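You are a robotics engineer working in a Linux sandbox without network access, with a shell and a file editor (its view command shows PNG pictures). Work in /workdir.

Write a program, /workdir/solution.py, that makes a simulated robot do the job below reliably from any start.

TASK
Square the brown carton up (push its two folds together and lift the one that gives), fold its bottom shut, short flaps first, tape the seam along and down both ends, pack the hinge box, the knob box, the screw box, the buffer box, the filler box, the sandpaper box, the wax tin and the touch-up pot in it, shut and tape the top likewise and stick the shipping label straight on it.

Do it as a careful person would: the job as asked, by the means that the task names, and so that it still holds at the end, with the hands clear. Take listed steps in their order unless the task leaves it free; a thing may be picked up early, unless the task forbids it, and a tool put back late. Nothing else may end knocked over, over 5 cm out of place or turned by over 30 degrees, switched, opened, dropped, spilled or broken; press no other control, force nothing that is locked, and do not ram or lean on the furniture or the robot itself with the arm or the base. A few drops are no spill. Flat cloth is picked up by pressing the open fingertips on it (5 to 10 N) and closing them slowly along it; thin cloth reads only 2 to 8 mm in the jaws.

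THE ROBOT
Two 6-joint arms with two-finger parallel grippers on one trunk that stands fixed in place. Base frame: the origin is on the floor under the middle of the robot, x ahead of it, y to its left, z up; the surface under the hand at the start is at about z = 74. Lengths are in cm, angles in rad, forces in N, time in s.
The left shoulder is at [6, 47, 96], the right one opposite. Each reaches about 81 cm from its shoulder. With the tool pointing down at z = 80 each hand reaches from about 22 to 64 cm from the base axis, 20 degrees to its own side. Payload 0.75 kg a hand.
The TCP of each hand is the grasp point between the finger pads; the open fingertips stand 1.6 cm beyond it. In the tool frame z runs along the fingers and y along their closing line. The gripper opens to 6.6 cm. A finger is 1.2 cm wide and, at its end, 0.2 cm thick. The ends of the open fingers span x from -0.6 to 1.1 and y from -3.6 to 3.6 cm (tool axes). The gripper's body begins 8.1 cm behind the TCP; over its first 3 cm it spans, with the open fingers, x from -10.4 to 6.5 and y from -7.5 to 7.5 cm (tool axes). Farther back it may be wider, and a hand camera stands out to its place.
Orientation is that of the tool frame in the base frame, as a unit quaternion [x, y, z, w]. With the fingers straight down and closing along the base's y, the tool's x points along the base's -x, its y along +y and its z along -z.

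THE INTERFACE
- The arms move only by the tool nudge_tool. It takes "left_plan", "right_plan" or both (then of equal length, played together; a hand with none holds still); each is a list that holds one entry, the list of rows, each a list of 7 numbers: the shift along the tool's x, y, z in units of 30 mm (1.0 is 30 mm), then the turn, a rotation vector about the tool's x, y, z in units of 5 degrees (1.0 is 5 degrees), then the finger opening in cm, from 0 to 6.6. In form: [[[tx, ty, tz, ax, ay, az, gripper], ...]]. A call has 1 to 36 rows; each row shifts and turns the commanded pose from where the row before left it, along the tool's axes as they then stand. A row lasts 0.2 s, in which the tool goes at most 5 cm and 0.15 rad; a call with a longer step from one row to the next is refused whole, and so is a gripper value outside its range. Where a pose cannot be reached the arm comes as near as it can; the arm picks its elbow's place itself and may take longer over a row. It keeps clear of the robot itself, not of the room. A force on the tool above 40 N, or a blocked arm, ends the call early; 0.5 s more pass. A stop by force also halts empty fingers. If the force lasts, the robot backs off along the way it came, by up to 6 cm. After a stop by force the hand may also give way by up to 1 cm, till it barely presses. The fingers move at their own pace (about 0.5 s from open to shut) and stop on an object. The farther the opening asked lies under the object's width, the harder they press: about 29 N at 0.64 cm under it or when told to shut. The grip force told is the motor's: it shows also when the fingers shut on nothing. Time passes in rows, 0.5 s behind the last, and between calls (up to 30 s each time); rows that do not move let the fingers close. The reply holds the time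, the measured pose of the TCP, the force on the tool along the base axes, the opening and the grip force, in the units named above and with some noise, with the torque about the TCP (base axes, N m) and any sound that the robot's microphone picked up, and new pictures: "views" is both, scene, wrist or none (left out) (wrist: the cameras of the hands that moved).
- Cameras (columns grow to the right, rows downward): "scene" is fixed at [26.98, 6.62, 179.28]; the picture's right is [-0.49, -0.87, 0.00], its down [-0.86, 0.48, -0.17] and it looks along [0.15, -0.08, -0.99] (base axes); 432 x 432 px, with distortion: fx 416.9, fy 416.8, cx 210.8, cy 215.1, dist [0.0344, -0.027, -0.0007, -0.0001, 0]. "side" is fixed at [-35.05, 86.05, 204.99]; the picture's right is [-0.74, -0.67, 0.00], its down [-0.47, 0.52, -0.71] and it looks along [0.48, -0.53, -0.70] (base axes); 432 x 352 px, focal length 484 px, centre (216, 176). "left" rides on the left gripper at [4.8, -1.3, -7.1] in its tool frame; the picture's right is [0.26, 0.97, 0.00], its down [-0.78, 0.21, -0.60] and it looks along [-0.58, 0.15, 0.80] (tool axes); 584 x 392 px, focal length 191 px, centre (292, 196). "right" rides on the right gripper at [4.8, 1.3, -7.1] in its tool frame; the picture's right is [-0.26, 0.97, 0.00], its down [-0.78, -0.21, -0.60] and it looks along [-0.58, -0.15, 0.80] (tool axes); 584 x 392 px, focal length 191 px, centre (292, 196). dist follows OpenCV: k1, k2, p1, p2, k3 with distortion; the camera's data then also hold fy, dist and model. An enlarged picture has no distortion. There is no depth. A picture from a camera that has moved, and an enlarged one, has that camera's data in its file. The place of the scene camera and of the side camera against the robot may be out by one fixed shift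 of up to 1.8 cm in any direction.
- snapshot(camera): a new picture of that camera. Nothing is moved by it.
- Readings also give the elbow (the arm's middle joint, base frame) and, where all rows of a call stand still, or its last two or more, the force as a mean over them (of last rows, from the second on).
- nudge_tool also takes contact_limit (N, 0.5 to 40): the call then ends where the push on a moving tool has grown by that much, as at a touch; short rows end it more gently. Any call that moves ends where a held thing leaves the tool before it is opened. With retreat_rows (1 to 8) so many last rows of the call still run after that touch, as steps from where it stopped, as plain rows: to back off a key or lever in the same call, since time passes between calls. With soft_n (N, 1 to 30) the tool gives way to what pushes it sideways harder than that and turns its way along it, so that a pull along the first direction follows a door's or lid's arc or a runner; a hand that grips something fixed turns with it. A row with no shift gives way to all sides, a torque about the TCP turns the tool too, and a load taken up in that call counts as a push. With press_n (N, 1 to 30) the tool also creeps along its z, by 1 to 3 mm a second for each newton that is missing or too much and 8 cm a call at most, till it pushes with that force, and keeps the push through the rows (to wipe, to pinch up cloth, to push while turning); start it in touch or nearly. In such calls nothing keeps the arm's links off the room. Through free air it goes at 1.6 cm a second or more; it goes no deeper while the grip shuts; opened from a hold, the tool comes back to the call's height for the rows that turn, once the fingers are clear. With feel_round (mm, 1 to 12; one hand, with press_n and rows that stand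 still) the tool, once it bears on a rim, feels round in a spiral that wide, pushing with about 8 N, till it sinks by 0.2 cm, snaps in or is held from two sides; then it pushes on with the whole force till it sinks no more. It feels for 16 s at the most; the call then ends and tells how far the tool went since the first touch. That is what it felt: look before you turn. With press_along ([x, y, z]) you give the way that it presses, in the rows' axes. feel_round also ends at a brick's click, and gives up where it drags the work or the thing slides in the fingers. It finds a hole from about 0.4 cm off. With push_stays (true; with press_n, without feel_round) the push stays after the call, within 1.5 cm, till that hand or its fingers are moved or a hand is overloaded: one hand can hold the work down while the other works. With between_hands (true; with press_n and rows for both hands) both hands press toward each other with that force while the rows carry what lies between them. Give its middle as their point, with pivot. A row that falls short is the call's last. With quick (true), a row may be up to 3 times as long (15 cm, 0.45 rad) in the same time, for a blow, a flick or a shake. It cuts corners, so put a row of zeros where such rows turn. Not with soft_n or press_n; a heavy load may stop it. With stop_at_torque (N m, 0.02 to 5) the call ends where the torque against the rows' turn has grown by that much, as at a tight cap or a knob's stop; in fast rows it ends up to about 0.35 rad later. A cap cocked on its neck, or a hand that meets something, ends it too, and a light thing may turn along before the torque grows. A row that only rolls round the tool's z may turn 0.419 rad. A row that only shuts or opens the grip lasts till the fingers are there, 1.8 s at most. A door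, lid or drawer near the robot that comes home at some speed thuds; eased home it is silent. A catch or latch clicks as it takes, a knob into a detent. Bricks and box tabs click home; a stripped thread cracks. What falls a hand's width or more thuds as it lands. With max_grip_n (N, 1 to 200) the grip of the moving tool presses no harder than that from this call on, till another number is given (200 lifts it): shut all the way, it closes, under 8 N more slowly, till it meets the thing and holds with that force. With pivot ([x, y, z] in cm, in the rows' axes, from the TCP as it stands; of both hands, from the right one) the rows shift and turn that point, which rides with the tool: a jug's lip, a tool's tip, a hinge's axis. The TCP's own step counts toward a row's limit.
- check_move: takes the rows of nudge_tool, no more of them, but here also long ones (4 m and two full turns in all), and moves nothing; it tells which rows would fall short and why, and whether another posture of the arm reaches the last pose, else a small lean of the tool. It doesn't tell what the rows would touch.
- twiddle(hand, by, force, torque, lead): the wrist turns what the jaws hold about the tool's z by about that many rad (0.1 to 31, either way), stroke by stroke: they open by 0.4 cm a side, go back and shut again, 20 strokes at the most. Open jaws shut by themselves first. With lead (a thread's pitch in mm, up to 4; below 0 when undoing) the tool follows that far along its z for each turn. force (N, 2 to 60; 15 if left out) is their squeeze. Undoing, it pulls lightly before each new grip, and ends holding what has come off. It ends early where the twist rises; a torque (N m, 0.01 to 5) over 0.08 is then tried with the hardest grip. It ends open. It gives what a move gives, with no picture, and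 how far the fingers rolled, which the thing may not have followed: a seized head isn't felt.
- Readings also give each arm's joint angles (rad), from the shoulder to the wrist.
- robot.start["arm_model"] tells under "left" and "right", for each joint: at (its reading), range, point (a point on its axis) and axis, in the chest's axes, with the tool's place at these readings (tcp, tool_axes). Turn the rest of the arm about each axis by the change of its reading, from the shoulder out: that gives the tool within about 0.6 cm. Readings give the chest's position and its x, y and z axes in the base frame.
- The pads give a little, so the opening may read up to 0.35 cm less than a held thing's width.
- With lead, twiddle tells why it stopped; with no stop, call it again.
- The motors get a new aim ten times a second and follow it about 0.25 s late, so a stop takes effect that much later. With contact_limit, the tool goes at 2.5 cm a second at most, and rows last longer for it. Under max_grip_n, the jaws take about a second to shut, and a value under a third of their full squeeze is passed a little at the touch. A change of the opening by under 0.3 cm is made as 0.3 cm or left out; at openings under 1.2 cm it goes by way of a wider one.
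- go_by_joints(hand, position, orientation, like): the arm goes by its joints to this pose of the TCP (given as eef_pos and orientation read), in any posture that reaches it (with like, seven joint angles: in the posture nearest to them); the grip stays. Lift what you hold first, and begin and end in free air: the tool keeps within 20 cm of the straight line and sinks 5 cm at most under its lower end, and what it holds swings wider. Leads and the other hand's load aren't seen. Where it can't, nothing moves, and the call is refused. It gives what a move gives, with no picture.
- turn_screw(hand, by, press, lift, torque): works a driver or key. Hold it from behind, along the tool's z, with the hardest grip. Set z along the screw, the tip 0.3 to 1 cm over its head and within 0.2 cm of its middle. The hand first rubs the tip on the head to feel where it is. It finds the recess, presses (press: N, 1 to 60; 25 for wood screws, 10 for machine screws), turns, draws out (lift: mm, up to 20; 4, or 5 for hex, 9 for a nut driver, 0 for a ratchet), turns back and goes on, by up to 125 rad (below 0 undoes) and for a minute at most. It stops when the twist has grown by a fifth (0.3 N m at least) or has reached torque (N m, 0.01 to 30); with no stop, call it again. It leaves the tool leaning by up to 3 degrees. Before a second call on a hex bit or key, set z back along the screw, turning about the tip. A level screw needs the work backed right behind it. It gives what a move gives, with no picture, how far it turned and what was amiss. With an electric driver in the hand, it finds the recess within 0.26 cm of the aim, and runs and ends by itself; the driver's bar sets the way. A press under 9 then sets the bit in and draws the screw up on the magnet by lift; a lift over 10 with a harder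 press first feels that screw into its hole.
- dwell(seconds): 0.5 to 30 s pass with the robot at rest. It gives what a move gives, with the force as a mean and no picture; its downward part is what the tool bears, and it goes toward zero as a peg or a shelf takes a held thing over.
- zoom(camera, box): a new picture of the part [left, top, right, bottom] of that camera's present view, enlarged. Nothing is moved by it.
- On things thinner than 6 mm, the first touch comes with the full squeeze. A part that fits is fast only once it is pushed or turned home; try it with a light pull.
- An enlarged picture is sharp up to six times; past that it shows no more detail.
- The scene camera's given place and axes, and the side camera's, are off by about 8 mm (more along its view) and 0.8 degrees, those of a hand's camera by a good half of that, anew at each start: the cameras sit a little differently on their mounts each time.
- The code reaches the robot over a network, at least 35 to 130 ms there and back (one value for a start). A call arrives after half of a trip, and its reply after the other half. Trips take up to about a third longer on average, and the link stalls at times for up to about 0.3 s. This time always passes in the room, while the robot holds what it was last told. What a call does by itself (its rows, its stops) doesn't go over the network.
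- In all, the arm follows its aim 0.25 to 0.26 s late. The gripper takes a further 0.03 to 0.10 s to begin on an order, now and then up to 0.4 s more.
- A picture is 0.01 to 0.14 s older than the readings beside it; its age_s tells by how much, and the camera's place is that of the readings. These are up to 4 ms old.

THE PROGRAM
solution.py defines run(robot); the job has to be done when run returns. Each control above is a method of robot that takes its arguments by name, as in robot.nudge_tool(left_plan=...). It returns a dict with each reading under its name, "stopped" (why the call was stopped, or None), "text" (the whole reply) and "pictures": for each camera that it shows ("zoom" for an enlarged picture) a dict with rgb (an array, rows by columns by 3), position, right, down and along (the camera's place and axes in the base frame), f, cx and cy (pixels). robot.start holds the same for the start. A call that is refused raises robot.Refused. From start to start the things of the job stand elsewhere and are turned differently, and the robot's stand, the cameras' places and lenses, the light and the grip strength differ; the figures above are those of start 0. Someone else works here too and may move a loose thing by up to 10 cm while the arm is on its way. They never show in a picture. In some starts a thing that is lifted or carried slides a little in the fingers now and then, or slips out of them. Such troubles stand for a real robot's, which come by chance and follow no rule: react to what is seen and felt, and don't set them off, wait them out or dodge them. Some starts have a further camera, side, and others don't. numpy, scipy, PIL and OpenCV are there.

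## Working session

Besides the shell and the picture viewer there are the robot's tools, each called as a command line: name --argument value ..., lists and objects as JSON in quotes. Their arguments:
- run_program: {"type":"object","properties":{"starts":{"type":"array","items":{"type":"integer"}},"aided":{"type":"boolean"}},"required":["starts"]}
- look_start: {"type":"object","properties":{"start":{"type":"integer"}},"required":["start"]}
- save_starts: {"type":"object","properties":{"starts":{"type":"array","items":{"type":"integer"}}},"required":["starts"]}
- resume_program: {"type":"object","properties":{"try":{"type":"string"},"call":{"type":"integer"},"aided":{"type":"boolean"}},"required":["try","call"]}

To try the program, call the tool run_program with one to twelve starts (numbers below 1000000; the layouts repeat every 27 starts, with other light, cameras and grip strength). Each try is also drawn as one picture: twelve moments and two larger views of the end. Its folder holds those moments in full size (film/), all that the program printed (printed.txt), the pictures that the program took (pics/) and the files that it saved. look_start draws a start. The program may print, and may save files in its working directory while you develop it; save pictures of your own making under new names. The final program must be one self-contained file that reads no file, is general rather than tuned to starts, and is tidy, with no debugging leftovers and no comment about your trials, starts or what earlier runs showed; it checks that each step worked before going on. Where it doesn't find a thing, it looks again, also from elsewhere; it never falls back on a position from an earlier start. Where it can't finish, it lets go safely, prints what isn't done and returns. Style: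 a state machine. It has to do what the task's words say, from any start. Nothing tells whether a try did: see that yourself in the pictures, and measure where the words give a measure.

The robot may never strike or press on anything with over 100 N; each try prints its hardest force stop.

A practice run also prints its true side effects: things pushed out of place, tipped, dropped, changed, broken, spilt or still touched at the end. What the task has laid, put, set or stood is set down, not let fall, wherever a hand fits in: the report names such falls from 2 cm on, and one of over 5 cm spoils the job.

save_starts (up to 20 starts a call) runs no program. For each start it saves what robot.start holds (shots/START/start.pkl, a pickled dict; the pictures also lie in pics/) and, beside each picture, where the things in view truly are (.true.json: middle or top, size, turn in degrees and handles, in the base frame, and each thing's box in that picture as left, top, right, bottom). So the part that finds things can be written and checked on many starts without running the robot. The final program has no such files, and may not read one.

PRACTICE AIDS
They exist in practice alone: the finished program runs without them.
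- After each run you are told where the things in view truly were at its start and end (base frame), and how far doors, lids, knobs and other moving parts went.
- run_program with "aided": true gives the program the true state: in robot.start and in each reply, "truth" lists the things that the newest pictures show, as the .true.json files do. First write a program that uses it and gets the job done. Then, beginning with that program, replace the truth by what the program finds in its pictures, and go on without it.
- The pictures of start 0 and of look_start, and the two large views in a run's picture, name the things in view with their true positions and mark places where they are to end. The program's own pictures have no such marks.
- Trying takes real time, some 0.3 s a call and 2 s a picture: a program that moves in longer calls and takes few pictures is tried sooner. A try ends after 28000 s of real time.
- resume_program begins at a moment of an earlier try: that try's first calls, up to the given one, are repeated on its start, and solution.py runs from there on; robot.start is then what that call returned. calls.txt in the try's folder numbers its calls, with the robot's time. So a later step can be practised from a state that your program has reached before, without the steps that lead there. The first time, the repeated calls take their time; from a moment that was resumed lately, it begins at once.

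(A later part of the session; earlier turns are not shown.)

```bash
cd /workdir && sed -n 420,840p src/e_job.py
```

```text
        angles = np.linspace(angle, plan.STOPPED, 18)
        self.carton = plan.carton(85, plan.LAST)
        self.push(left=list(map(plan.stop, angles)), right=list(map(plan.lead, angles)), speed=1.5)
        self.jaws(right=plan.FORK)
        self.push(left=[self.arms[LEFT].goal + plan.blank.R @ way for way in (vec(0, 1, 2), vec(0, 4, 9))], speed=2)
        self.park(LEFT)
        self.push(right=list(map(plan.fork, np.linspace(plan.STOPPED, plan.LAST, 14))), speed=1.5)
        self.robot.dwell(seconds=6)
        back = [plan.fork(angle, plan.LAST) for angle in np.linspace(plan.LAST, 86, 12)]
        self.push(right=[*back, back[-1].ahead(-7)], speed=1.5)
        return "assess"

    def likely_cartons(self):
        """How the carton may lie or stand, given what is done."""
        last = self.carton
        if "taping the bottom" in self.undone and last.stance == LYING:
            return [last.sheared(shear) for shear in (last.shear, 10, 45, 80)]
        if "turning the carton over" in self.undone and "taping the bottom" not in self.undone:
            return [last, Carton(BOTTOM_UP, *last.values[:3], 0, 90, 90, 90, 90), Carton(UPRIGHT, *last.values[:3])]
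        standing = [last, *(last.folded(short, short, long, long) for short, long in ((0, 0), (88, 0), (88, 50), (88, 88)))]
        if "shutting the bottom" in self.undone:
            return standing + [Carton(LYING, *last.values[:2], yaw) for yaw in (0, 45)]
        return standing

    def assess(self):
        """Looks how the carton lies or stands and picks the step that comes next."""
        self.measure_carton(*self.likely_cartons())
        carton, angle = self.carton, 90 - self.carton.shear
        if carton.stance == LYING:
            if angle > 68:
                self.tick("squaring the carton")
                return "stand"
            if angle > 22:
                return "square"
            self.blank.pose, self.carton = carton.foot @ Pose((0, 2 * WIDE * cosd(angle), 0)), None
            self.on_bench.append(self.blank)
            return "clear"
        if carton.stance == BOTTOM_UP and "taping the bottom" not in self.undone:
            return "turn_over"
        if carton.stance == UPRIGHT:
            self.tick("turning the carton over")
            if "packing" in self.undone:
                return "pack"
            if "taping the top" not in self.undone:
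                return "take_label" if self.label_style is None else "press_label"
        return self.next_fold()

    def next_fold(self):
        flaps, (cm, degrees) = self.carton.flaps, self.carton.foot.gap(self.work @ Pose(R=rz(-2.5)))
        if max(flaps[2:]) < 25 and (min(flaps[:2]) < 45 or cm > 2.5 or degrees > 5):
            return "fold_short"
        if min(flaps[2:]) < 33:
            return "fold_long"
        self.tick("shutting the {}")
        return "fetch_gun"

    def stand(self):
        """Stands the carton bottom up."""
        self.make_room()
        self.park(RIGHT)
        plan = plan_standing(self.carton, self.work, self.obstacles(self.carton))[1]
        near, grasp = plan.approach()
        self.travel(LEFT, near, 4)
        self.motion.settle(LEFT)
        self.go(left=grasp, speed=1.5)
        self.jaws(left=0)
        self.carton = plan.goal
        carry = plan.carry()
        self.push(left=carry[0], speed=1.5)
        self.push(left=carry[1:], speed=2, spin=5)
        self.push(left=[plan.goal.top @ plan.held, plan.goal.top @ plan.pinch + -0.2 * EZ])
        self.jaws(left=3)
        self.push(left=self.arms[LEFT].goal.ahead(-6), speed=2)
        self.measure_carton(Carton(BOTTOM_UP, *plan.goal.values[:3], plan.carton.shear))
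        return self.next_fold()

    def fold_short(self):
        """Folds both short flaps far in and, holding by them, moves the carton to where it is taped."""
        carton = self.carton
        for hand in SIDE:
            self.travel(hand, short_pusher(carton, hand, -3, 15), 6.4)
        self.go(**{hand: short_pusher(carton, hand, -2.5, 6) for hand in SIDE})
        self.push(**{hand: [short_pusher(carton, hand, *step, squared=ramp(k, 0, 6) * (hand == RIGHT))
                            for k, step in enumerate(SHORT_ARC)] for hand in SIDE})
        for arm in self.arms.values():
            arm.grip = 4.5
        self.push(**{hand: short_pusher(carton, hand, 2.6, -4.3, 4.5, hand == RIGHT) for hand in SIDE})
        self.jaws(left=0, right=0)
        stance, first = carton.stance, carton.top
        self.carton = goal = Carton(stance, *self.work.p[:2], heading(self.work.R[:, 0]), 0, 85, 85, 0, 0)
        lift = 0.8 * EZ * (stance == BOTTOM_UP)
        tops = [first.toward(goal.top, part) + lift * (part < 1) for part in np.linspace(0.1, 1, 10)]
        self.push(**{hand: [top @ first.inv() @ arm.goal for top in tops] for hand, arm in self.arms.items()}, spin=3)
        self.robot.dwell(seconds=15 if stance == UPRIGHT else 4)
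        self.jaws(left=5, right=5)
        self.push(**{hand: [arm.goal + 4 * EZ, arm.goal + goal.top.R @ vec(0, -3 * SIDE[hand], 15)]
                     for hand, arm in self.arms.items()}, speed=2)
        self.measure_carton(goal, goal.folded(20, 85, 0, 0), goal.folded(85, 20, 0, 0))
        return self.next_fold()

    def fold_long(self):
        """Creases both long flaps over the short ones."""
        top = self.carton.top
        first = dict(zip((RIGHT, LEFT), np.clip(self.carton.flaps[2:], -15, 40)))
        for hand in SIDE:
            self.travel(hand, long_pusher(top, hand, first[hand], 3, shift=(0, -9 * SIDE[hand], 5)), 6.4)
        self.go(**{hand: long_pusher(top, hand, first[hand], 1.5) for hand in SIDE})
        self.push(**{hand: [long_pusher(top, hand, angle) for angle in np.linspace(first[hand], 95, 8)] for hand in SIDE}, speed=1.2)
        self.robot.dwell(seconds=10)
        self.push(**{hand: [*(long_pusher(top, hand, angle) for angle in (75, 60, 45)),
                            long_pusher(top, hand, 40, 1, shift=(0, -7 * SIDE[hand], 5))] for hand in SIDE}, speed=2)
        self.measure_carton(self.carton.folded(88, 88, 50, 50), loose=(0, 0, 12, 12))
        return self.next_fold()

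    def fetch_gun(self):
        """Takes the tape gun by its handle, lightly at first, so that it swings till it hangs against the hand."""
        arm, planned = self.arms[RIGHT], self.gun.pose
        grip = plan_gun_grip(planned, self.gun_home, self.obstacles(self.gun))
        self.travel(RIGHT, planned @ grip + 13 * EZ, 5)
        self.locate(self.gun, self.see(RIGHT))
        if max(self.gun.pose.gap(planned)[0] - 2, self.gun.pose.gap(planned)[1] - 8) > 0:
            return "fetch_gun"
        grasp = self.gun.pose @ grip
        self.travel(RIGHT, grasp + 6 * EZ, 5)
        self.motion.settle(RIGHT)
        self.go(right=grasp, speed=1.2)
        self.motion.jaws(rows=7, right=0, max_grip_n=14)
        if not self.holds(RIGHT, 1.6, 3):
            raise Trouble("the fingers missed the tape gun")
        self.on_bench.remove(self.gun)
        self.taken = self.gun, RIGHT, self.gun_home @ grip
        arm.load = GUN_HANGING.inv() @ GUN
        self.push(right=[grasp + self.gun.pose.R @ vec(-4, 0, up) for up in (12, 18)], speed=1.2)
        self.motion.jaws(rows=4, right=0, max_grip_n=200)
        return "tape"

    def measure_gun(self):
        """Shows the gun to the left camera; returns the tool's pose in the gun's frame, or None if it hangs awry."""
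        top, arm = self.carton.top, self.arms[RIGHT]
        self.travel(RIGHT, gun_at(top, vec(0, -9, 9), 5) @ GUN_HANGING)
        self.motion.settle(RIGHT)
        target = arm.pose @ GUN_HANGING.inv() @ ((ROLL + ROLLER) / 2)
        views = []
        for x in (-8, 1):
            views += self.look_at(LEFT, target, [target + top.R @ vec(x, y, z) for y in (25, 28) for z in (2, 8)])
        hanging, match = fit_hanging_gun(views, self.gun, arm.pose, GUN_HANGING)
        return hanging if match > 0.55 and hanging.gap(GUN_HANGING)[1] < 8 else None

    def tape(self):
        """Rolls the tape up one end wall, along the seam and down the other, and tears it off on the blade."""
        top, left, hanging = self.carton.top, self.arms[LEFT], self.measure_gun()
        if hanging is None:
            return "return_gun"
        gun = Taping(self, hanging)
        self.travel(LEFT, seam_holder(top, 10), OPEN)
        self.push(left=seam_holder(top, -1.8))
        self.travel(RIGHT, gun.tool(vec(0, -16.5, 0), -20))
        gun.lead((-15.3, -4.2, -20), speed=1.5)
        sound = gun.lay(NEAR_END)
        gun.lead((-14.8, -0.5, -18), (-14.5, 3.3, -10), (-11.4, 3.3, -10), speed=1.4)

        def make_way():
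            self.go(left=[left.goal + 5 * EZ, left.goal + top.R @ vec(3.5, 2, 7), long_pusher(top, LEFT, 90, 3, 3)])
            self.push(left=long_pusher(top, LEFT, 90, -2.8, 3))

        sound &= gun.lay(SEAM, make_way)
        gun.lead((11.5, 2.8, 22), (14.8, 2.5, 45), (15, -0.7, 58), speed=1.4)
        sound &= gun.lay(FAR_END)
        if gun.tear_off() and sound:
            self.tick("taping the {}")
        self.carton = self.carton.folded(90, 90, 90, 90)
        gun.lead((16, -4, 25), (16, 4, 20), speed=1.5)
        self.push(left=[left.goal + 5 * EZ, left.goal + vec(-3, 16, 14)], right=[gun.tool(vec(0, 8, 6), 10)], speed=3)
        return "return_gun"

    def return_gun(self):
        """Lays the gun back; it turns level again as it comes down."""
        self.park(LEFT)
        grasp = self.taken[2]
        self.travel(RIGHT, grasp + 17 * EZ)
        self.push(right=[grasp + 11.5 * EZ, grasp])
        self.arms[RIGHT].load = self.taken = None
        self.jaws(right=5)
        self.gun.pose = self.gun_home
        self.on_bench.append(self.gun)
        self.push(right=grasp + 13 * EZ, speed=2.5)
        self.locate(self.gun, self.see(RIGHT))
        return "check_seam"

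    def check_seam(self):
        self.measure_carton(self.carton.folded(90, 90, 88, 88), self.carton.folded(90, 90, 50, 50), loose=(0, 0, 12, 12))
        if min(self.carton.flaps[2:]) < 62:
            self.untick("taping the {}")
        if self.step("taping the {}") in self.undone:
            return self.next_fold()
        self.carton = self.carton.folded(90, 90, 90, 90)
        return "turn_over" if self.carton.stance == BOTTOM_UP else "take_label"

    def turn_over(self):
        """Squeezes the carton between both hands, turns it upright and sets it down for packing."""
        self.make_room()
        left, right = self.arms.values()
        bottom, goal, middle, out = self.carton.top @ Pose(R=ry(180)), self.packing, Pose((0, 0, 6.5)), -0.9

        def carry(*steps, **options):
            nonlocal out
            way = [squeezers(pose, out, *style) for pose, *style in steps]
            self.push(**{hand: [poses[hand] for poses in way] for hand in SIDE}, **options)
            strain = np.linalg.norm(left.tip - right.tip) - np.linalg.norm(left.goal.ahead(TIP).p - right.goal.ahead(TIP).p)
            out += np.clip((self.squeeze() - 18) / 60 + (strain - 2.1) / 4, -0.4, 0.4)

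        for hand, pose in squeezers(bottom, 4, 1).items():
            self.travel(hand, pose + 8 * EZ, 5)
        self.go(**squeezers(bottom, 1.8, 1))
        self.motion.settle(LEFT, RIGHT)
        for _ in range(2):
            carry((bottom, 1), speed=0.8)
        lifted = bottom @ middle + 1.8 * EZ
        swung = Pose((*goal.p[:2], lifted.p[2]), goal.R @ ry(180))
        high = Pose((*goal.p[:2], TABLE + 20), swung.R)
        carry((lifted @ middle.inv(), 1))
        for parts in np.linspace(0.1, 1, 10).reshape(2, -1):
            carry(*[(lifted.toward(swung, part) @ middle.inv(), 1 - part) for part in parts], speed=1.5, spin=5)
        carry((high @ middle.inv(),), speed=1.5)
        self.carton = Carton(UPRIGHT, *goal.p[:2], heading(goal.R[:, 0]))
        for angles in np.arange(10, 181, 10).reshape(2, -1):
            carry(*[(high @ Pose(R=ry(angle)) @ middle.inv(),) for angle in angles], speed=3)
        carry((goal + 6.5 * EZ,), speed=1.5)
        for parts in np.linspace(1 / 6, 1, 6).reshape(2, -1):
            carry(*[(goal + (6.5 - 4.5 * part) * EZ, 0, part) for part in parts], speed=1.5, spin=4)
        sag = (left.pose.p - left.goal.p + right.pose.p - right.goal.p) / 2
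        carry((goal + (0.3 * EZ - sag), 0, 1), speed=0.8)
        self.push(**squeezers(goal, 1.8, 0, 1), speed=0.8)
        self.go(**squeezers(goal + 12 * EZ, 7, 0, 1))
        self.measure_carton(self.carton)
        self.tick("turning the carton over")
        return "pack"

    def squeeze(self):
        left, right = self.arms.values()
        return (left.force - right.force) @ unit(left.tip - right.tip) / 2

    def free_places(self, item):
        """The slots left for the item, each with its place in the carton; the last flat item goes on the hinge box."""
        for slot in SLOTS[item.name]:
            if slot == ON_TOP and len(self.packed) == len(self.items) - 1 and slot not in self.filled:
                x, y, _ = np.clip(self.packed["hinge box"].p, (2, -1.5, 0), (4.2, 1.5, 0))
                yield slot, (x - 0.5, y, FLOOR + self.items["hinge box"].height)
            elif slot != ON_TOP and slot not in self.filled:
                yield slot, (slot[0], slot[1] * (11.1 - item.length / 2), FLOOR)

    def pack(self):
        """Packs the next item that can be taken well: the flat ones go under the short flaps, the tall ones between."""
        waiting = [self.items[name] for name in SLOTS if name not in self.packed]
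        if not waiting:
            self.tick("packing")
            self.measure_carton(self.carton)
            return "fold_short"
        plans = []
        for item in waiting:
            obstacles, places = self.obstacles(item), list(self.free_places(item))
            picks = places and pick_options(item, obstacles)
            plans += [(*plan_packing(item, picks, self.carton.foot, place, obstacles), item, slot, place) for slot, place in places]
            if any(plan[0] > 2.5 for plan in plans):
                break
        merit, pick, style, item, slot, place = max(plans, key=lambda plan: plan[0])
        fresh = {plan[3] for plan in plans} - self.moved
        if merit < 0.5 and fresh or pick is None:
            self.moved.add(self.set_aside(fresh or waiting))
        elif self.pick(item, *pick):
            self.stow(item, pick, place, style)
            self.filled.add(slot)
        return "pack"

    def stow(self, item, pick, place, style):
        hand, foot = pick.hand, self.carton.foot
        over, inside, release = way_into(foot, hand, place, in_slot(foot, item, place, *style) @ item_grip(item, pick.pitch))
        self.travel(hand, over)
        self.push(**{hand: inside}, speed=2)
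        self.motion.settle(hand)
        self.push(**{hand: release + 0.3 * EZ}, speed=1.2)
        self.let_go(item, hand, 1.2)
        item.pose = foot @ Pose(place, rz(90))
        self.packed[item.name] = foot.inv() @ item.pose
        self.push(**{hand: [inside, over]}, speed=2)
        self.check_stowed(item, hand)

    def check_stowed(self, item, hand):
        pose, match = refit(self.see(hand), item)
        if match > FOUND:
            self.packed[item.name] = self.carton.foot.inv() @ pose

    def take_label(self):
        """Pinches the label's free end and lifts it off the feeder."""
        self.park(LEFT)
        target = self.label.pose @ self.label.mark
        self.locate(self.label, self.look_at(RIGHT, target, eyes_above(RIGHT, target, 20)))
        feeder = self.label.blocks()[:1]
        swing, pitch, facing = plan_label(self.label.pose, self.carton.top, self.obstacles(self.label, self.carton) + feeder,
                                          self.carton.blocks())[1]
        sheet = self.label.pose + FEEDER_HIGH * EZ
        pinch, back = label_tool(sheet, swing, pitch), sheet.R @ rz(swing) @ -EX
        self.travel(RIGHT, pinch + 3.5 * back + 6 * EZ, 2.5, 1)
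        self.go(right=pinch + 3.5 * back, speed=2)
        self.motion.settle(RIGHT)
        self.go(right=pinch, speed=1)
        self.jaws(right=0)
        self.push(right=pinch + 1.5 * EZ, speed=0.6)
        self.push(right=[pinch + back + 5 * EZ, pinch + 4 * back + 12 * EZ], speed=1.2)
        self.on_bench.remove(self.label)
        self.fixed += feeder
        self.label_style = swing, facing
        return "lay_label"

    def lay_label(self):
        """Lowers the label's drooping far end onto the top, lays the rest after it and draws the fingers off."""
        swing, facing = self.label_style

        def tool(*step):
            return label_tool(label_place(self.carton.top, facing), swing, *step)

        self.arms[RIGHT].load = label_tool(Pose(), swing, 0).inv() @ patch(-LABEL_LONG, LABEL_LONG, -LABEL_WIDE, LABEL_WIDE)
        self.travel(RIGHT, tool(*LABEL_OVER), posture=1)
        self.arms[RIGHT].load = None
        self.motion.settle(RIGHT)
        self.see(RIGHT)
        self.push(right=[tool(*step) for step in LABEL_WAY[:2]], speed=1.2)
        self.push(right=[tool(*step) for step in LABEL_WAY[2:]], speed=0.6, spin=3)
        self.arms[RIGHT].grip = 1.4
        self.motion.move(right=[tool(25, 1.1)] * 3, free=False)
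        self.push(right=tool(*LABEL_OFF[0]), speed=0.5)
        self.push(right=[tool(*step) for step in LABEL_OFF[1:]], speed=1.5)
        return "press_label"

    def press_label(self):
        """Presses the label down from end to end and looks that it lies straight."""
        top = self.carton.top
        sheet = self.find_laid_label()
        self.park(LEFT)
        dabs = [sheet @ tip_at((x, 0, 0), axes(-EZ, sheet.R.T @ top.R @ -EX)) for x in (4, 0, -4)]
        self.travel(RIGHT, dabs[0] + 5 * EZ, 2.6)
        for dab in dabs:
            self.go(right=dab + 1.5 * EZ, speed=2)
            self.push(right=[dab + -1.1 * EZ] * 3, speed=0.8)
            self.push(right=dab + 1.5 * EZ)
        self.go(right=dabs[-1] + 8 * EZ)
        if abs(wrap(heading((top.inv() @ self.find_laid_label()).R[:, 1]), 90)) > 10:
            raise Trouble("the label lies askew")
        self.tick("labelling")
        return "finish"

    def find_laid_label(self):
        laid, target = Label(), self.carton.top @ vec(3, 0, 0)
        laid.pose = label_place(self.carton.top, 1) + -FEEDER_HIGH * EZ
        pose, match = refit(self.look_at(LEFT, target, eyes_above(LEFT, target, 26)), laid)
        if match < FOUND:
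            self.on_bench.append(self.label)
            self.label_style = None
            raise Trouble("the label is not on the carton")
        return pose + FEEDER_HIGH * EZ

    def finish(self):
        self.park(RIGHT, LEFT)
        return "done"

    def unhand(self):
        """Lays back what a hand still holds and takes both hands clear."""
        thing, holder, grasp = self.taken or (None, None, None)
        if thing and not self.holds(holder, 1.2, OPEN):
            self.arms[holder].load = self.taken = holder = None
            self.on_bench.append(thing)
            self.lost.append(thing)
        free = [hand for hand in SIDE if hand != holder]
        self.jaws(**{hand: np.clip(round(self.arms[hand].opening + 1.2, 1), 3, OPEN) for hand in free}, max_grip_n=200)
        for hand in SIDE:
            self.draw_back(hand)
        self.park(*free)
        if holder and thing is self.gun:
            self.return_gun()
        elif holder:
            self.put_down(thing, holder, grasp, thing.pose)
        self.park(*SIDE)

    def recover(self):
        """After trouble: frees the hands and finds out anew where things are."""
        if self.clutter is None:
            return "survey"
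        self.unhand()
        while self.lost:
            self.locate(self.lost[0])
            self.lost.pop(0)
        if self.carton is not None:
            return "assess"
        self.locate(self.blank)
        return "clear"

    def give_up(self):
        """Lets go safely."""
        if self.clutter is not None:
            self.unhand()
        return "done"


MOST_VISITS = {"survey": 2, "clear": 12, "pack": 40, "assess": 16, "recover": 14, "fold_short": 8, "give_up": 3}


def run(robot):
    job, state, visits = Job(robot), "survey", Counter()
    while state != "done":
        visits[state] += 1
        if visits[state] > MOST_VISITS.get(state, 6):
            state = "done" if state == "give_up" else "give_up"
            continue
        try:
            state = getattr(job, state)()
        except (Trouble, robot.Refused) as trouble:
            print(f"{state}: {trouble}")
            state = state if state == "give_up" else "recover"
    print("Not done: " + ", ".join(job.undone) if job.undone else "The carton is packed, sealed and labelled.")
```

```bash
cd /workdir && sed -n 1,420p src/d_plan.py
```

```text
# ---------------------------------------------------------------- rating ways

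BENCH_TOP = Block("bench", Pose((70, 0, TABLE - 4)), (48, 100, 4))
STAND = Block("robot's stand", Pose((0, 0, 70)), (15.5, 70, 13.5))
MAST = Block("robot's mast", Pose((-24, 0, 110)), (9, 8, 50))
SLEEVE = 3.2 * np.vstack([np.eye(3), -np.eye(3)])
PLENTY = 4.0


def clearance(points, obstacles):
    """The least distance of the points from the obstacles, PLENTY at most."""
    low, high, least = points.min(axis=0) - PLENTY, points.max(axis=0) + PLENTY, PLENTY
    for obstacle in obstacles:
        if (obstacle.low < high).all() and (obstacle.high > low).all():
            near = points[((points > obstacle.low - least) & (points < obstacle.high + least)).all(axis=1)]
            least = max(-1, min(least, obstacle.distance(near).min(initial=PLENTY)))
    return least


def arm_points(hand, q, opening, load=None):
    elbow, wrist, tool = chain(hand, q)
    forearm = (np.linspace(elbow, wrist, 9)[:, None] + SLEEVE).reshape(-1, 3)
    return np.vstack([tool @ hull(opening), forearm, *([] if load is None else [tool @ load])])


def arm_blocks(arm):
    elbow, wrist, tool = chain(arm.hand, arm.q)
    parts = [fingers(arm.grip), *BODY.values(), *([] if arm.load is None else [arm.load])]
    forearm = Block("other arm", Pose((elbow + wrist) / 2, axes(wrist - elbow, EZ + 0.1 * EX)), (3.5, 3.5, FOREARM / 2))
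    return [forearm] + [Block.around("other arm", tool, part) for part in parts]


def ease(q):
    """Degrees left before the arm is at a limit, stretched, folded or straight in its wrist."""
    return min(slack(q), abs(q[4]) - 12, 165 - q[2], q[2] - 36)


def soft(share):
    """A merit that is full at 1 and falls steeply under 0.3."""
    return min(share, 1) - 4 * max(0.3 - share, 0)


def rate(hand, poses, opening=0, obstacles=(), posture=0, enough=1.5):
    """The merit of a row of tool poses, 2 at best and under 0 if the arm or the room hardly allow them."""
    path = [postures(hand, poses[0])[0][posture]]
    for pose in poses[1:]:
        path.append(inverse(hand, pose, path[-1]))
    least = min(map(ease, path))
    if least < -3:
        return 5 * least / 8 - 6
    room = min(clearance(arm_points(hand, q, opening), obstacles) for q in path) if obstacles else PLENTY
    merits = soft(least / 8), soft(room / enough)
    return sum(merits) if min(merits) > 0 else min(merits) + min(max(merits), 0)


def best_of(options, merit):
    """The highest merit among the options, and that option."""
    return max(((merit(*option), option) for option in options), key=lambda pair: pair[0])


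def joint_line(*stops):
    path = []
    for a, b in zip(stops, stops[1:]):
        path += list(np.linspace(a, b, int(np.max(np.abs(b - a) / vec(4, 4, 5, 7, 7, 8))) + 2)[1:])
    return path


def raised(hand, q, height):
    """The posture with the wrist at least so high and the tool turned the same."""
    _, wrist, tool = chain(hand, q)
    out = wrist - shoulder(hand)
    up = max(out[2], height - shoulder(hand)[2])
    inward = min(1, np.sqrt(max(56 ** 2 - up ** 2, 0)) / np.hypot(*out[:2]))
    return np.clip(inverse(hand, tool + (np.r_[out[:2] * inward, up] - out), q), JOINT_LOW + 5, JOINT_HIGH - 5)


def route(arm, goal, obstacles):
    """A path of joint angles to the goal that keeps clear of the obstacles."""
    hand, start = arm.hand, arm.aim + arm.offsets

    def room(q):
        return clearance(arm_points(hand, q, arm.grip, arm.load), obstacles)

    def shortfall(path):
        ends = [forward(hand, q).p for q in (start, goal)]
        for q in path:
            away = [np.linalg.norm(forward(hand, q).p - end) for end in ends]
            yield min(2.2, *(have - 0.3 + cm / 6 for have, cm in zip(end_room, away))) - room(q)

    def detours():
        yield []
        for height in (104, 110, 116, 123, 130):
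            up, down = raised(hand, start, height), raised(hand, goal, height)
            yield from ([up], [down], [up, down])
        dice = np.random.default_rng(0)
        for _ in range(120):
            height = dice.uniform(105, 132)
            middle = start + (goal - start) * dice.uniform(0, 1, 6) + dice.normal(0, 1, 6) * vec(14, 10, 12, 12, 14, 0)
            yield [raised(hand, q, height) for q in (start, np.clip(middle, JOINT_LOW + 8, JOINT_HIGH - 15), goal)]

    end_room, least, best = (room(start), room(goal)), np.inf, None
    for stops in detours():
        path, worst = joint_line(start, *stops, goal), 0
        for lack in shortfall(path):
            worst = max(worst, lack)
            if worst >= least:
                break
        else:
            least, best = worst, path
            if worst == 0:
                break
    if least > 2:
        raise NoWay(f"the {hand} arm has no free way")
    return best


# ---------------------------------------------------------------- looking

def stance(x, y, z, head, pitch, roll=0):
    return tip_at((x, y, z), rz(head) @ ry(-pitch) @ DOWN @ rz(roll))


SURVEY = [(stance(31, 15, 103, -30, -5), stance(31, -15, 103, 30, -5)),
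          (stance(34, 32, 106, 5, 0), stance(36, -42, 102, -10, 0)),
          (stance(47, 28, 106, -70, 35, -45), stance(48, -36, 104, 80, 35, 50)),
          (stance(55, 17, 99, -10, 18), stance(58, -26, 99, 10, 18)),
          (stance(44, 13, 95, 25, 8), stance(44, -14, 95, -25, 8)),
          (stance(30, 14, 92, -15, 50), stance(30, -14, 92, 15, 50)),
          (stance(24, 20, 112, 25, 30, 40), stance(24, -20, 112, -25, 30, -40)),
          (stance(38, 11, 110, -75, 30), stance(38, -11, 110, 75, 30))]
PARKED = {hand: stance(28, -33 * side, 110, 50 * side, 0) for hand, side in SIDE.items()}
LENS, CLEAR_VIEW = vec(4.8, 0, -7.1), 9


def vantage(arm, target, eyes, obstacles):
    """The merit and pose of the best way to have the target in clear view from one of these places."""
    def pose(eye, roll):
        R = axes(target - eye, shoulder(arm.hand) - eye - 20 * EZ) @ rz(roll) @ ry(CLEAR_VIEW)
        return Pose(eye - R @ LENS, R)

    def merit(eye, roll):
        change = np.abs(postures(arm.hand, pose(eye, roll))[0][0] - arm.q).max()
        return rate(arm.hand, [pose(eye, roll)], OPEN, obstacles, enough=PLENTY) - change / 400

    value, option = best_of(product(eyes, range(-90, 91, 30)), merit)
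    return value, pose(*option)


def eyes_above(hand, target, distance):
    home = heading(shoulder(hand) - target)
    return [target + rz(home + aside) @ ry(lean) @ EZ * distance for lean in (10, 30, 50) for aside in (-40, 0, 40)]


# ---------------------------------------------------------------- squaring and standing up

class Squaring:
    """The left fingers stop fold A while the right ones lead fold C up and over, so far that the carton springs
    back to square; on the way it is pushed `shift` to the right. A flat carton (`start` 0) only gives if the tips
    of the shut fingers squeeze it right on its two crease lines. One that gapes is led in the open fork, and so is
    each from square on, as the crease would catch the shut tips."""

    STOPPED, LAST, FORK = 92, 140, 4.0
    CREASES = {LEFT: 0.25, RIGHT: 0.9}

    def __init__(self, blank, start, shift, x=0.0):
        self.blank, self.start, self.shift, self.x = blank, start, shift, x
        self.stop_style, self.lead_style = (27, 27, 0), (22, 0)
        self.gap, self.squeeze = (self.FORK, 0.8) if start else (0, 3.3)
        self.heights = dict(self.CREASES)

    def frame(self, angle):
        return self.blank @ Pose((0, -self.shift * ramp(angle, max(self.start, 56), self.STOPPED), 0))

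    def carton(self, angle, reached=0):
        frame = self.frame(max(angle, reached))
        return Carton(LYING, *(frame @ vec(0, -2 * WIDE * cosd(angle), 0))[:2], heading(frame.R[:, 0]), 90 - angle)

    def press(self, angle):
        """How far each hand aims into the carton."""
        return np.interp(angle, (12, 30, 50), (self.squeeze / 2, 0.8, 0.4))

    def stop(self, angle, out=None):
        least, most, pitch = self.stop_style
        R = ry(-pitch * ramp(angle, 20, 60)) @ rx(-np.clip(angle - 43, least, most)) @ DOWN
        _, y, z = (tip_at((0, 0, 0), R) @ hull(0)).T
        inside = (-y - z / np.tan(np.radians(max(angle, 20))))[z < 2 * WIDE * sind(max(angle, 20))].max()
        rise = 1.1 * ramp(angle, 42, 56)
        out = max(inside, 0.2) + (-self.press(angle) if out is None else out) - rise * cosd(angle) / sind(max(angle, 20))
        height = self.heights[LEFT] - 0.3 * ramp(angle, 15, 40) + rise
        return self.frame(angle) @ tip_at((self.x, FOLD_A + out, height), R)

    def ridge(self, angle):
        return vec(self.x, HINGE_B, 0.3) + 17.1 * vec(0, -cosd(angle), sind(angle))

    def lead(self, angle, out=None):
        if self.start:
            return self.fork(angle)
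        tilt, pitch = self.lead_style
        R = ry(-pitch * ramp(angle, 30, 90)) @ rx(np.interp(angle, (30, 90), (tilt, 24))) @ DOWN
        tip = self.ridge(angle) + vec(0, -0.2, np.interp(angle, (0, 6), (self.heights[RIGHT] - 0.3, 0)))
        tip += unit(vec(self.x, FOLD_A, 0.3) - self.ridge(angle)) * (self.press(angle) if out is None else -out)
        tip -= vec(0, -cosd(angle), sind(angle)) * np.interp(angle, (8, 40, 85), (0, 0.4, 0.6))
        return self.frame(angle) @ tip_at(tip, R)

    def fork(self, angle, reached=0):
        tilt, pitch = np.interp(angle, (40, 85, 150), (28 + self.lead_style[0], 30, 10)), self.lead_style[1]
        inner = 1 / cosd(tilt) if angle + tilt < 90 else cosd(tilt) + sind(tilt) * cosd(angle) / sind(angle)
        R = ry(-pitch) @ rx(tilt) @ DOWN
        sunk = np.interp(angle, (45, 80, 110, 140), (0, 1, 1, 0.3))
        tip = self.ridge(angle) + vec(0, self.FORK * inner, -sunk) - R[:, 1] * self.FORK / 2
        return self.frame(max(angle, reached)) @ tip_at(tip, R)

    def angles(self, last, step):
        return np.linspace(self.start, last, int((last - self.start) / step) + 2)

    def stop_way(self):
        beside = self.stop(self.start, 1.3) + -self.CREASES[LEFT] * EZ
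        return [beside + 7 * EZ, beside, *map(self.stop, self.angles(self.STOPPED, 16))]

    def lead_way(self):
        beside = self.lead(self.start).ahead(-1.5) if self.start else self.lead(0, 1.3) + -self.CREASES[RIGHT] * EZ
        above = beside.ahead(-3) + 3 * EZ if self.start else beside + 7 * EZ
        return [above, beside, *map(self.lead, self.angles(self.STOPPED, 20)), *map(self.fork, (100, 120, self.LAST))]

    def sweep(self):
        angles = self.angles(self.LAST + 3, 10)
        return np.vstack([self.carton(max(a, 3)).points() for a in angles] + [self.carton(60, self.LAST).points()])

    def room(self):
        """The points near the bench that the carton and the hands pass through."""
        hands = [pose @ hull(0) for pose in self.stop_way()[1::2]] + [self.lead_way()[1] @ hull(self.gap)]
        points = np.vstack([self.sweep(), *hands])
        return points[points[:, 2] < TABLE + 9]

    def choose_styles(self, obstacles):
        def left(*style):
            self.stop_style = style
            return rate(LEFT, self.stop_way(), 0, obstacles, enough=1.2) + (style[0] + style[1]) / 200 - style[2] / 100

        def right(*style):
            self.lead_style = style
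            return rate(RIGHT, self.lead_way(), self.gap, obstacles) + style[0] / 40 - style[1] / 100 - 0.5

        tilts = [(27, 40), (27, 27)] + [(14, 36), (14, 20), (4, 20)] * bool(self.start)
        a, self.stop_style = best_of([(*tilt, pitch) for tilt in tilts for pitch in (0, 15)], left)
        b, self.lead_style = best_of(product((22, 14, 9) if self.start else (27, 20), (0, 12, 24, 34)), right)
        return min(a, b) + (a + b) / 4


def plan_squaring(blank, start, obstacles, goods=(), slide=False):
    """The merit and the plan. The goods can be set aside and, with `slide`, the flat carton be slid to a better
    place first; it should come to lie where both arms work well."""
    def place(pull, push, shift):
        plan = Squaring(blank @ Pose((-pull, push, 0)), start, shift)
        x, y, _ = plan.frame(plan.LAST).p
        room = plan.room()
        effort = (pull + push) / 15 + 0.5 * bool(pull + push) + shift / 60
        effort += 0.4 * sum(clearance(room, good.blocks()) < 0.9 for good in goods)
        return 1.5 * soft(clearance(room, obstacles) / 1.4) - abs(x - 40) / 25 - abs(y + 10) / 25 - effort, plan

    slides = product((0, 3, 6, 9), (0, 2.5, 4.5, 6.5)) if slide else [(0, 0)]
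    places = [place(*way, shift) for way in slides for shift in range(0, 10 if start else 25, 3)]
    plans = [(merit - abs(x) / 20, Squaring(plan.blank, start, plan.shift, x))
             for merit, plan in sorted(places, key=lambda pair: -pair[0])[:8] for x in (0, -2.5, 2)]
    return max(((merit + plan.choose_styles(obstacles), plan) for merit, plan in plans), key=lambda pair: pair[0])


def plan_sliding(blank, goal, obstacles):
    """The hand and its way that drag the flat carton along under the open fingertips."""
    def way(hand, roll, pitch):
        R = ry(-pitch) @ DOWN @ rz(roll)
        return [pose @ tip_at((0, HINGE_B + 3.5, 0), R) for pose in (blank, blank.toward(goal, 1.25))]

    options = product(SIDE, (0, -45, 45, -90, 90), (0, 15))
    option = best_of(options, lambda *o: rate(o[0], [way(*o)[0] + 7 * EZ, *way(*o)], 5, obstacles) - abs(o[1]) / 300 - o[2] / 30)[1]
    return option[0], way(*option)


def end_tool(hand, tilt):
    """The tool closing across the seam, tilted from straight down to point away from this hand's end."""
    return axes((0, SIDE[hand] * sind(tilt), -cosd(tilt)), (0, -SIDE[hand], 0))


class Standing:
    """The left hand pinches the upper long flap of the lying carton and stands the carton on its other flaps."""

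    MIDDLE = Pose((0, 0, -HIGH))

    def __init__(self, carton, goal, swing, lift, early):
        self.carton, self.goal, self.lift, self.early = carton, goal, lift, early
        self.pinch = Pose((WIDE, 1, 7.4), end_tool(LEFT, swing))
        self.held = flap_pose(Pose(), 0, 1, -4) @ flap_pose(Pose(), 0, 1, 0).inv() @ self.pinch

    def approach(self):
        grasp = self.carton.top @ self.pinch
        return [grasp + self.carton.foot.R @ vec(-4.5, 2.5, 0.4), grasp]

    def tops(self):
        first, last = self.carton.top @ self.MIDDLE + self.lift * EZ, self.goal.top @ self.MIDDLE + 5 * EZ
        return [Pose(first.toward(last, min(1, part * self.early)).p, first.toward(last, part).R) @ self.MIDDLE.inv()
                for part in np.linspace(0, 1, 11)]

    def carry(self):
        return [top @ self.held for top in self.tops()]

    def merit(self, obstacles):
        body = self.carton.top.inv() @ self.carton.points()
        room = min(clearance(top @ body, obstacles) for top in self.tops())
        return min(rate(LEFT, [*self.approach(), *self.carry(), self.goal.top @ self.pinch], 4, obstacles), 2 * soft(room / 2.5))


def plan_standing(carton, work, obstacles):
    def plan(swing, lift, early, yaw):
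        return Standing(carton, Carton(BOTTOM_UP, *work.p[:2], yaw), swing, lift, early)

    merit, option = best_of(product((35, 25, 45, 55), (10, 13), (1, 2.5), (45, 35)),
                            lambda *o: plan(*o).merit(obstacles) - abs(o[0] - 35) / 100 - o[1] / 100 - o[2] / 50 + o[3] / 100)
    return merit, plan(*option)


# ---------------------------------------------------------------- flaps and tape

SHORT_ARC = [(6 * sind(a) - 0.3 * cosd(a), 6 * cosd(a) + 0.2 * sind(a)) for a in range(0, 61, 10)] + \
            [(5.3, 2), (5.3, 1), (5.2, 0), (4.8, -1), (4.3, -2.5), (3.6, -4)]


def short_pusher(carton, hand, inward, up, gap=6.4, squared=0.0):
    """The inner fingertip so far in from this hand's short flap's hinge; the outer finger straddles the wall."""
    side = SIDE[hand]
    hinge = Pose((WIDE, -side * LONG, 0), rz(-carton.shear * (1 - squared))) @ Pose((-WIDE, 0, 0), rz(90 - 90 * side))
    return carton.top @ hinge @ tip_at((2.5, inward - gap / 2, up), ry(-15) @ DOWN)


def long_pusher(top, hand, angle, out=0.0, radius=6.3, shift=(0, 0, 0)):
    """The open fingertips on this hand's long flap."""
    side = -SIDE[hand]
    flap = flap_pose(top @ Pose(4 * EY), 0, side, angle)
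    tilt, twist = (45, np.interp(angle, (0, 80), (-28, 0))) if hand == LEFT else (33, 0)
    R = turn(flap.R[:, 0], twist) @ top.R @ rz(90 + 90 * side) @ ry(-tilt) @ DOWN
    return tip_at(flap @ vec(0.5 + out, 0, radius) + top.R @ shift, R)


def seam_holder(top, up):
    """The open left hand, a finger on each long flap."""
    return top @ tip_at((0, 7, up), end_tool(LEFT, 35))


GUN_GRIP = Pose((-4.1, -1.7, GUN_HIGH - 0.55), DOWN @ rz(180))
GUN_HANGING = Pose((-5.1, -1.7, -1.35), axes((0.735, 0, -0.68), EX))
Stretch = namedtuple("Stretch", "first last normal lengths leans give")
NEAR_END = Stretch(vec(0, -13.6, -4.1), vec(0, -13.6, -0.5), -EY, 3, (-20, -20), 2.1)
SEAM = Stretch(vec(0, -11.4, 1.4), vec(0, 11.5, 1.4), EZ, 12, (-12, -12, -5, 16), 1.0)
FAR_END = Stretch(vec(0, 13.6, -0.7), vec(0, 13.6, -4.5), EY, 3, (58, 58), 2.1)


def gun_at(top, point, lean, skew=0):
    """The gun with its roller at this point of the carton's top frame, its handle leaning toward +y.
    At the far end it is skewed toward the arm."""
    R = ry(-skew * ramp(lean, 16, 45)) @ rx(-lean) @ np.c_[-EZ, -EY, -EX]
    return top @ Pose(point - R @ ROLLER, R)


def plan_skew(top, hanging):
    def merit(skew):
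        q = postures(RIGHT, gun_at(top, FAR_END.first + EY, FAR_END.leans[0], skew) @ hanging)[0][0]
        return min((q[2] - 36) / 4, slack(q)) - skew / 10

    return max(range(0, 15, 2), key=merit)


def plan_gun_grip(gun, home, obstacles):
    """The tool's pose in the gun's frame for taking it where it lies and laying it back at `home`."""
    def grip(twist, pitch):
        return Pose(GUN_GRIP.p, ry(-pitch) @ rz(twist) @ GUN_GRIP.R)

    def merit(twist, pitch):
        way = [grip(twist, pitch) + up for up in (vec(0, 0, 0), 5 * EZ, vec(-4, 0, 14))]
        reach = min(rate(RIGHT, [place @ pose for pose in way], 5, obstacles) for place in (gun, home))
        return reach - abs(twist) / 20 - abs(pitch) / 30

    return grip(*best_of(product((0, -6, 6, -12, 12), (0, -8, 8)), merit)[1])


# ---------------------------------------------------------------- turning over

def squeezers(bottom, out, aslant=0.0, steep=0.0):
    """Both hands on the end walls; `bottom` lies in the taped bottom, z toward the top."""
    poses = {}
    for hand, swing, pitch in ((LEFT, 41 * aslant, 25 * steep - 12 * aslant), (RIGHT, 24 * aslant, 22 * steep)):
        side, lean = SIDE[hand], rx(-SIDE[hand] * pitch) @ rz(swing)
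        up = EZ * 2.5 * (1 if pitch >= 0 else -1)
        tip = vec(0, -side * (LONG + out + 0.5 * abs(sind(swing))), 6.4) + up - lean @ up
        poses[hand] = bottom @ tip_at(tip, lean @ axes((0, side, 0), EX))
    return poses


def needed_room(work, packing):
    """Points that the carton and the hands pass just over the bench once the carton stands."""
    outline = patch(-WIDE, WIDE, -LONG, LONG) + 1.5 * EZ
    points = [work.toward(packing, part) @ outline for part in np.linspace(0, 1, 8)]
    points += [pose @ hull(5) for out in (0, 1.8) for pose in squeezers(packing, out, 0, 1).values()]
    points = np.vstack(points)
    return points[points[:, 2] < TABLE + 6]


# ---------------------------------------------------------------- goods

FLOOR, HOVER = 0.6, 6.0
LONG_ENDS, SHORT_ENDS, ON_TOP = [(3.5, 1), (3.5, -1)], [(-3.5, 1), (-3.5, -1)], (3, 0)
SLOTS = {"filler box": LONG_ENDS, "sandpaper box": LONG_ENDS, "buffer box": [*SHORT_ENDS, ON_TOP],
         "wax tin": [*SHORT_ENDS, ON_TOP], "screw box": [*SHORT_ENDS, ON_TOP], "hinge box": [(3.7, 0)],
         "knob box": [(-3.7, 0.3), (-3.7, -0.3)], "touch-up pot": [(-3.7, 0.3), (-3.7, -0.3)]}
Pick = namedtuple("Pick", "hand pitch yaw lean")


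def item_grip(item, pitch, yaw=0.0, lean=0.0):
    """The tool in the item's frame, closing across its width."""
    R = rz(yaw) @ rx(lean) @ ry(-pitch) @ DOWN
```

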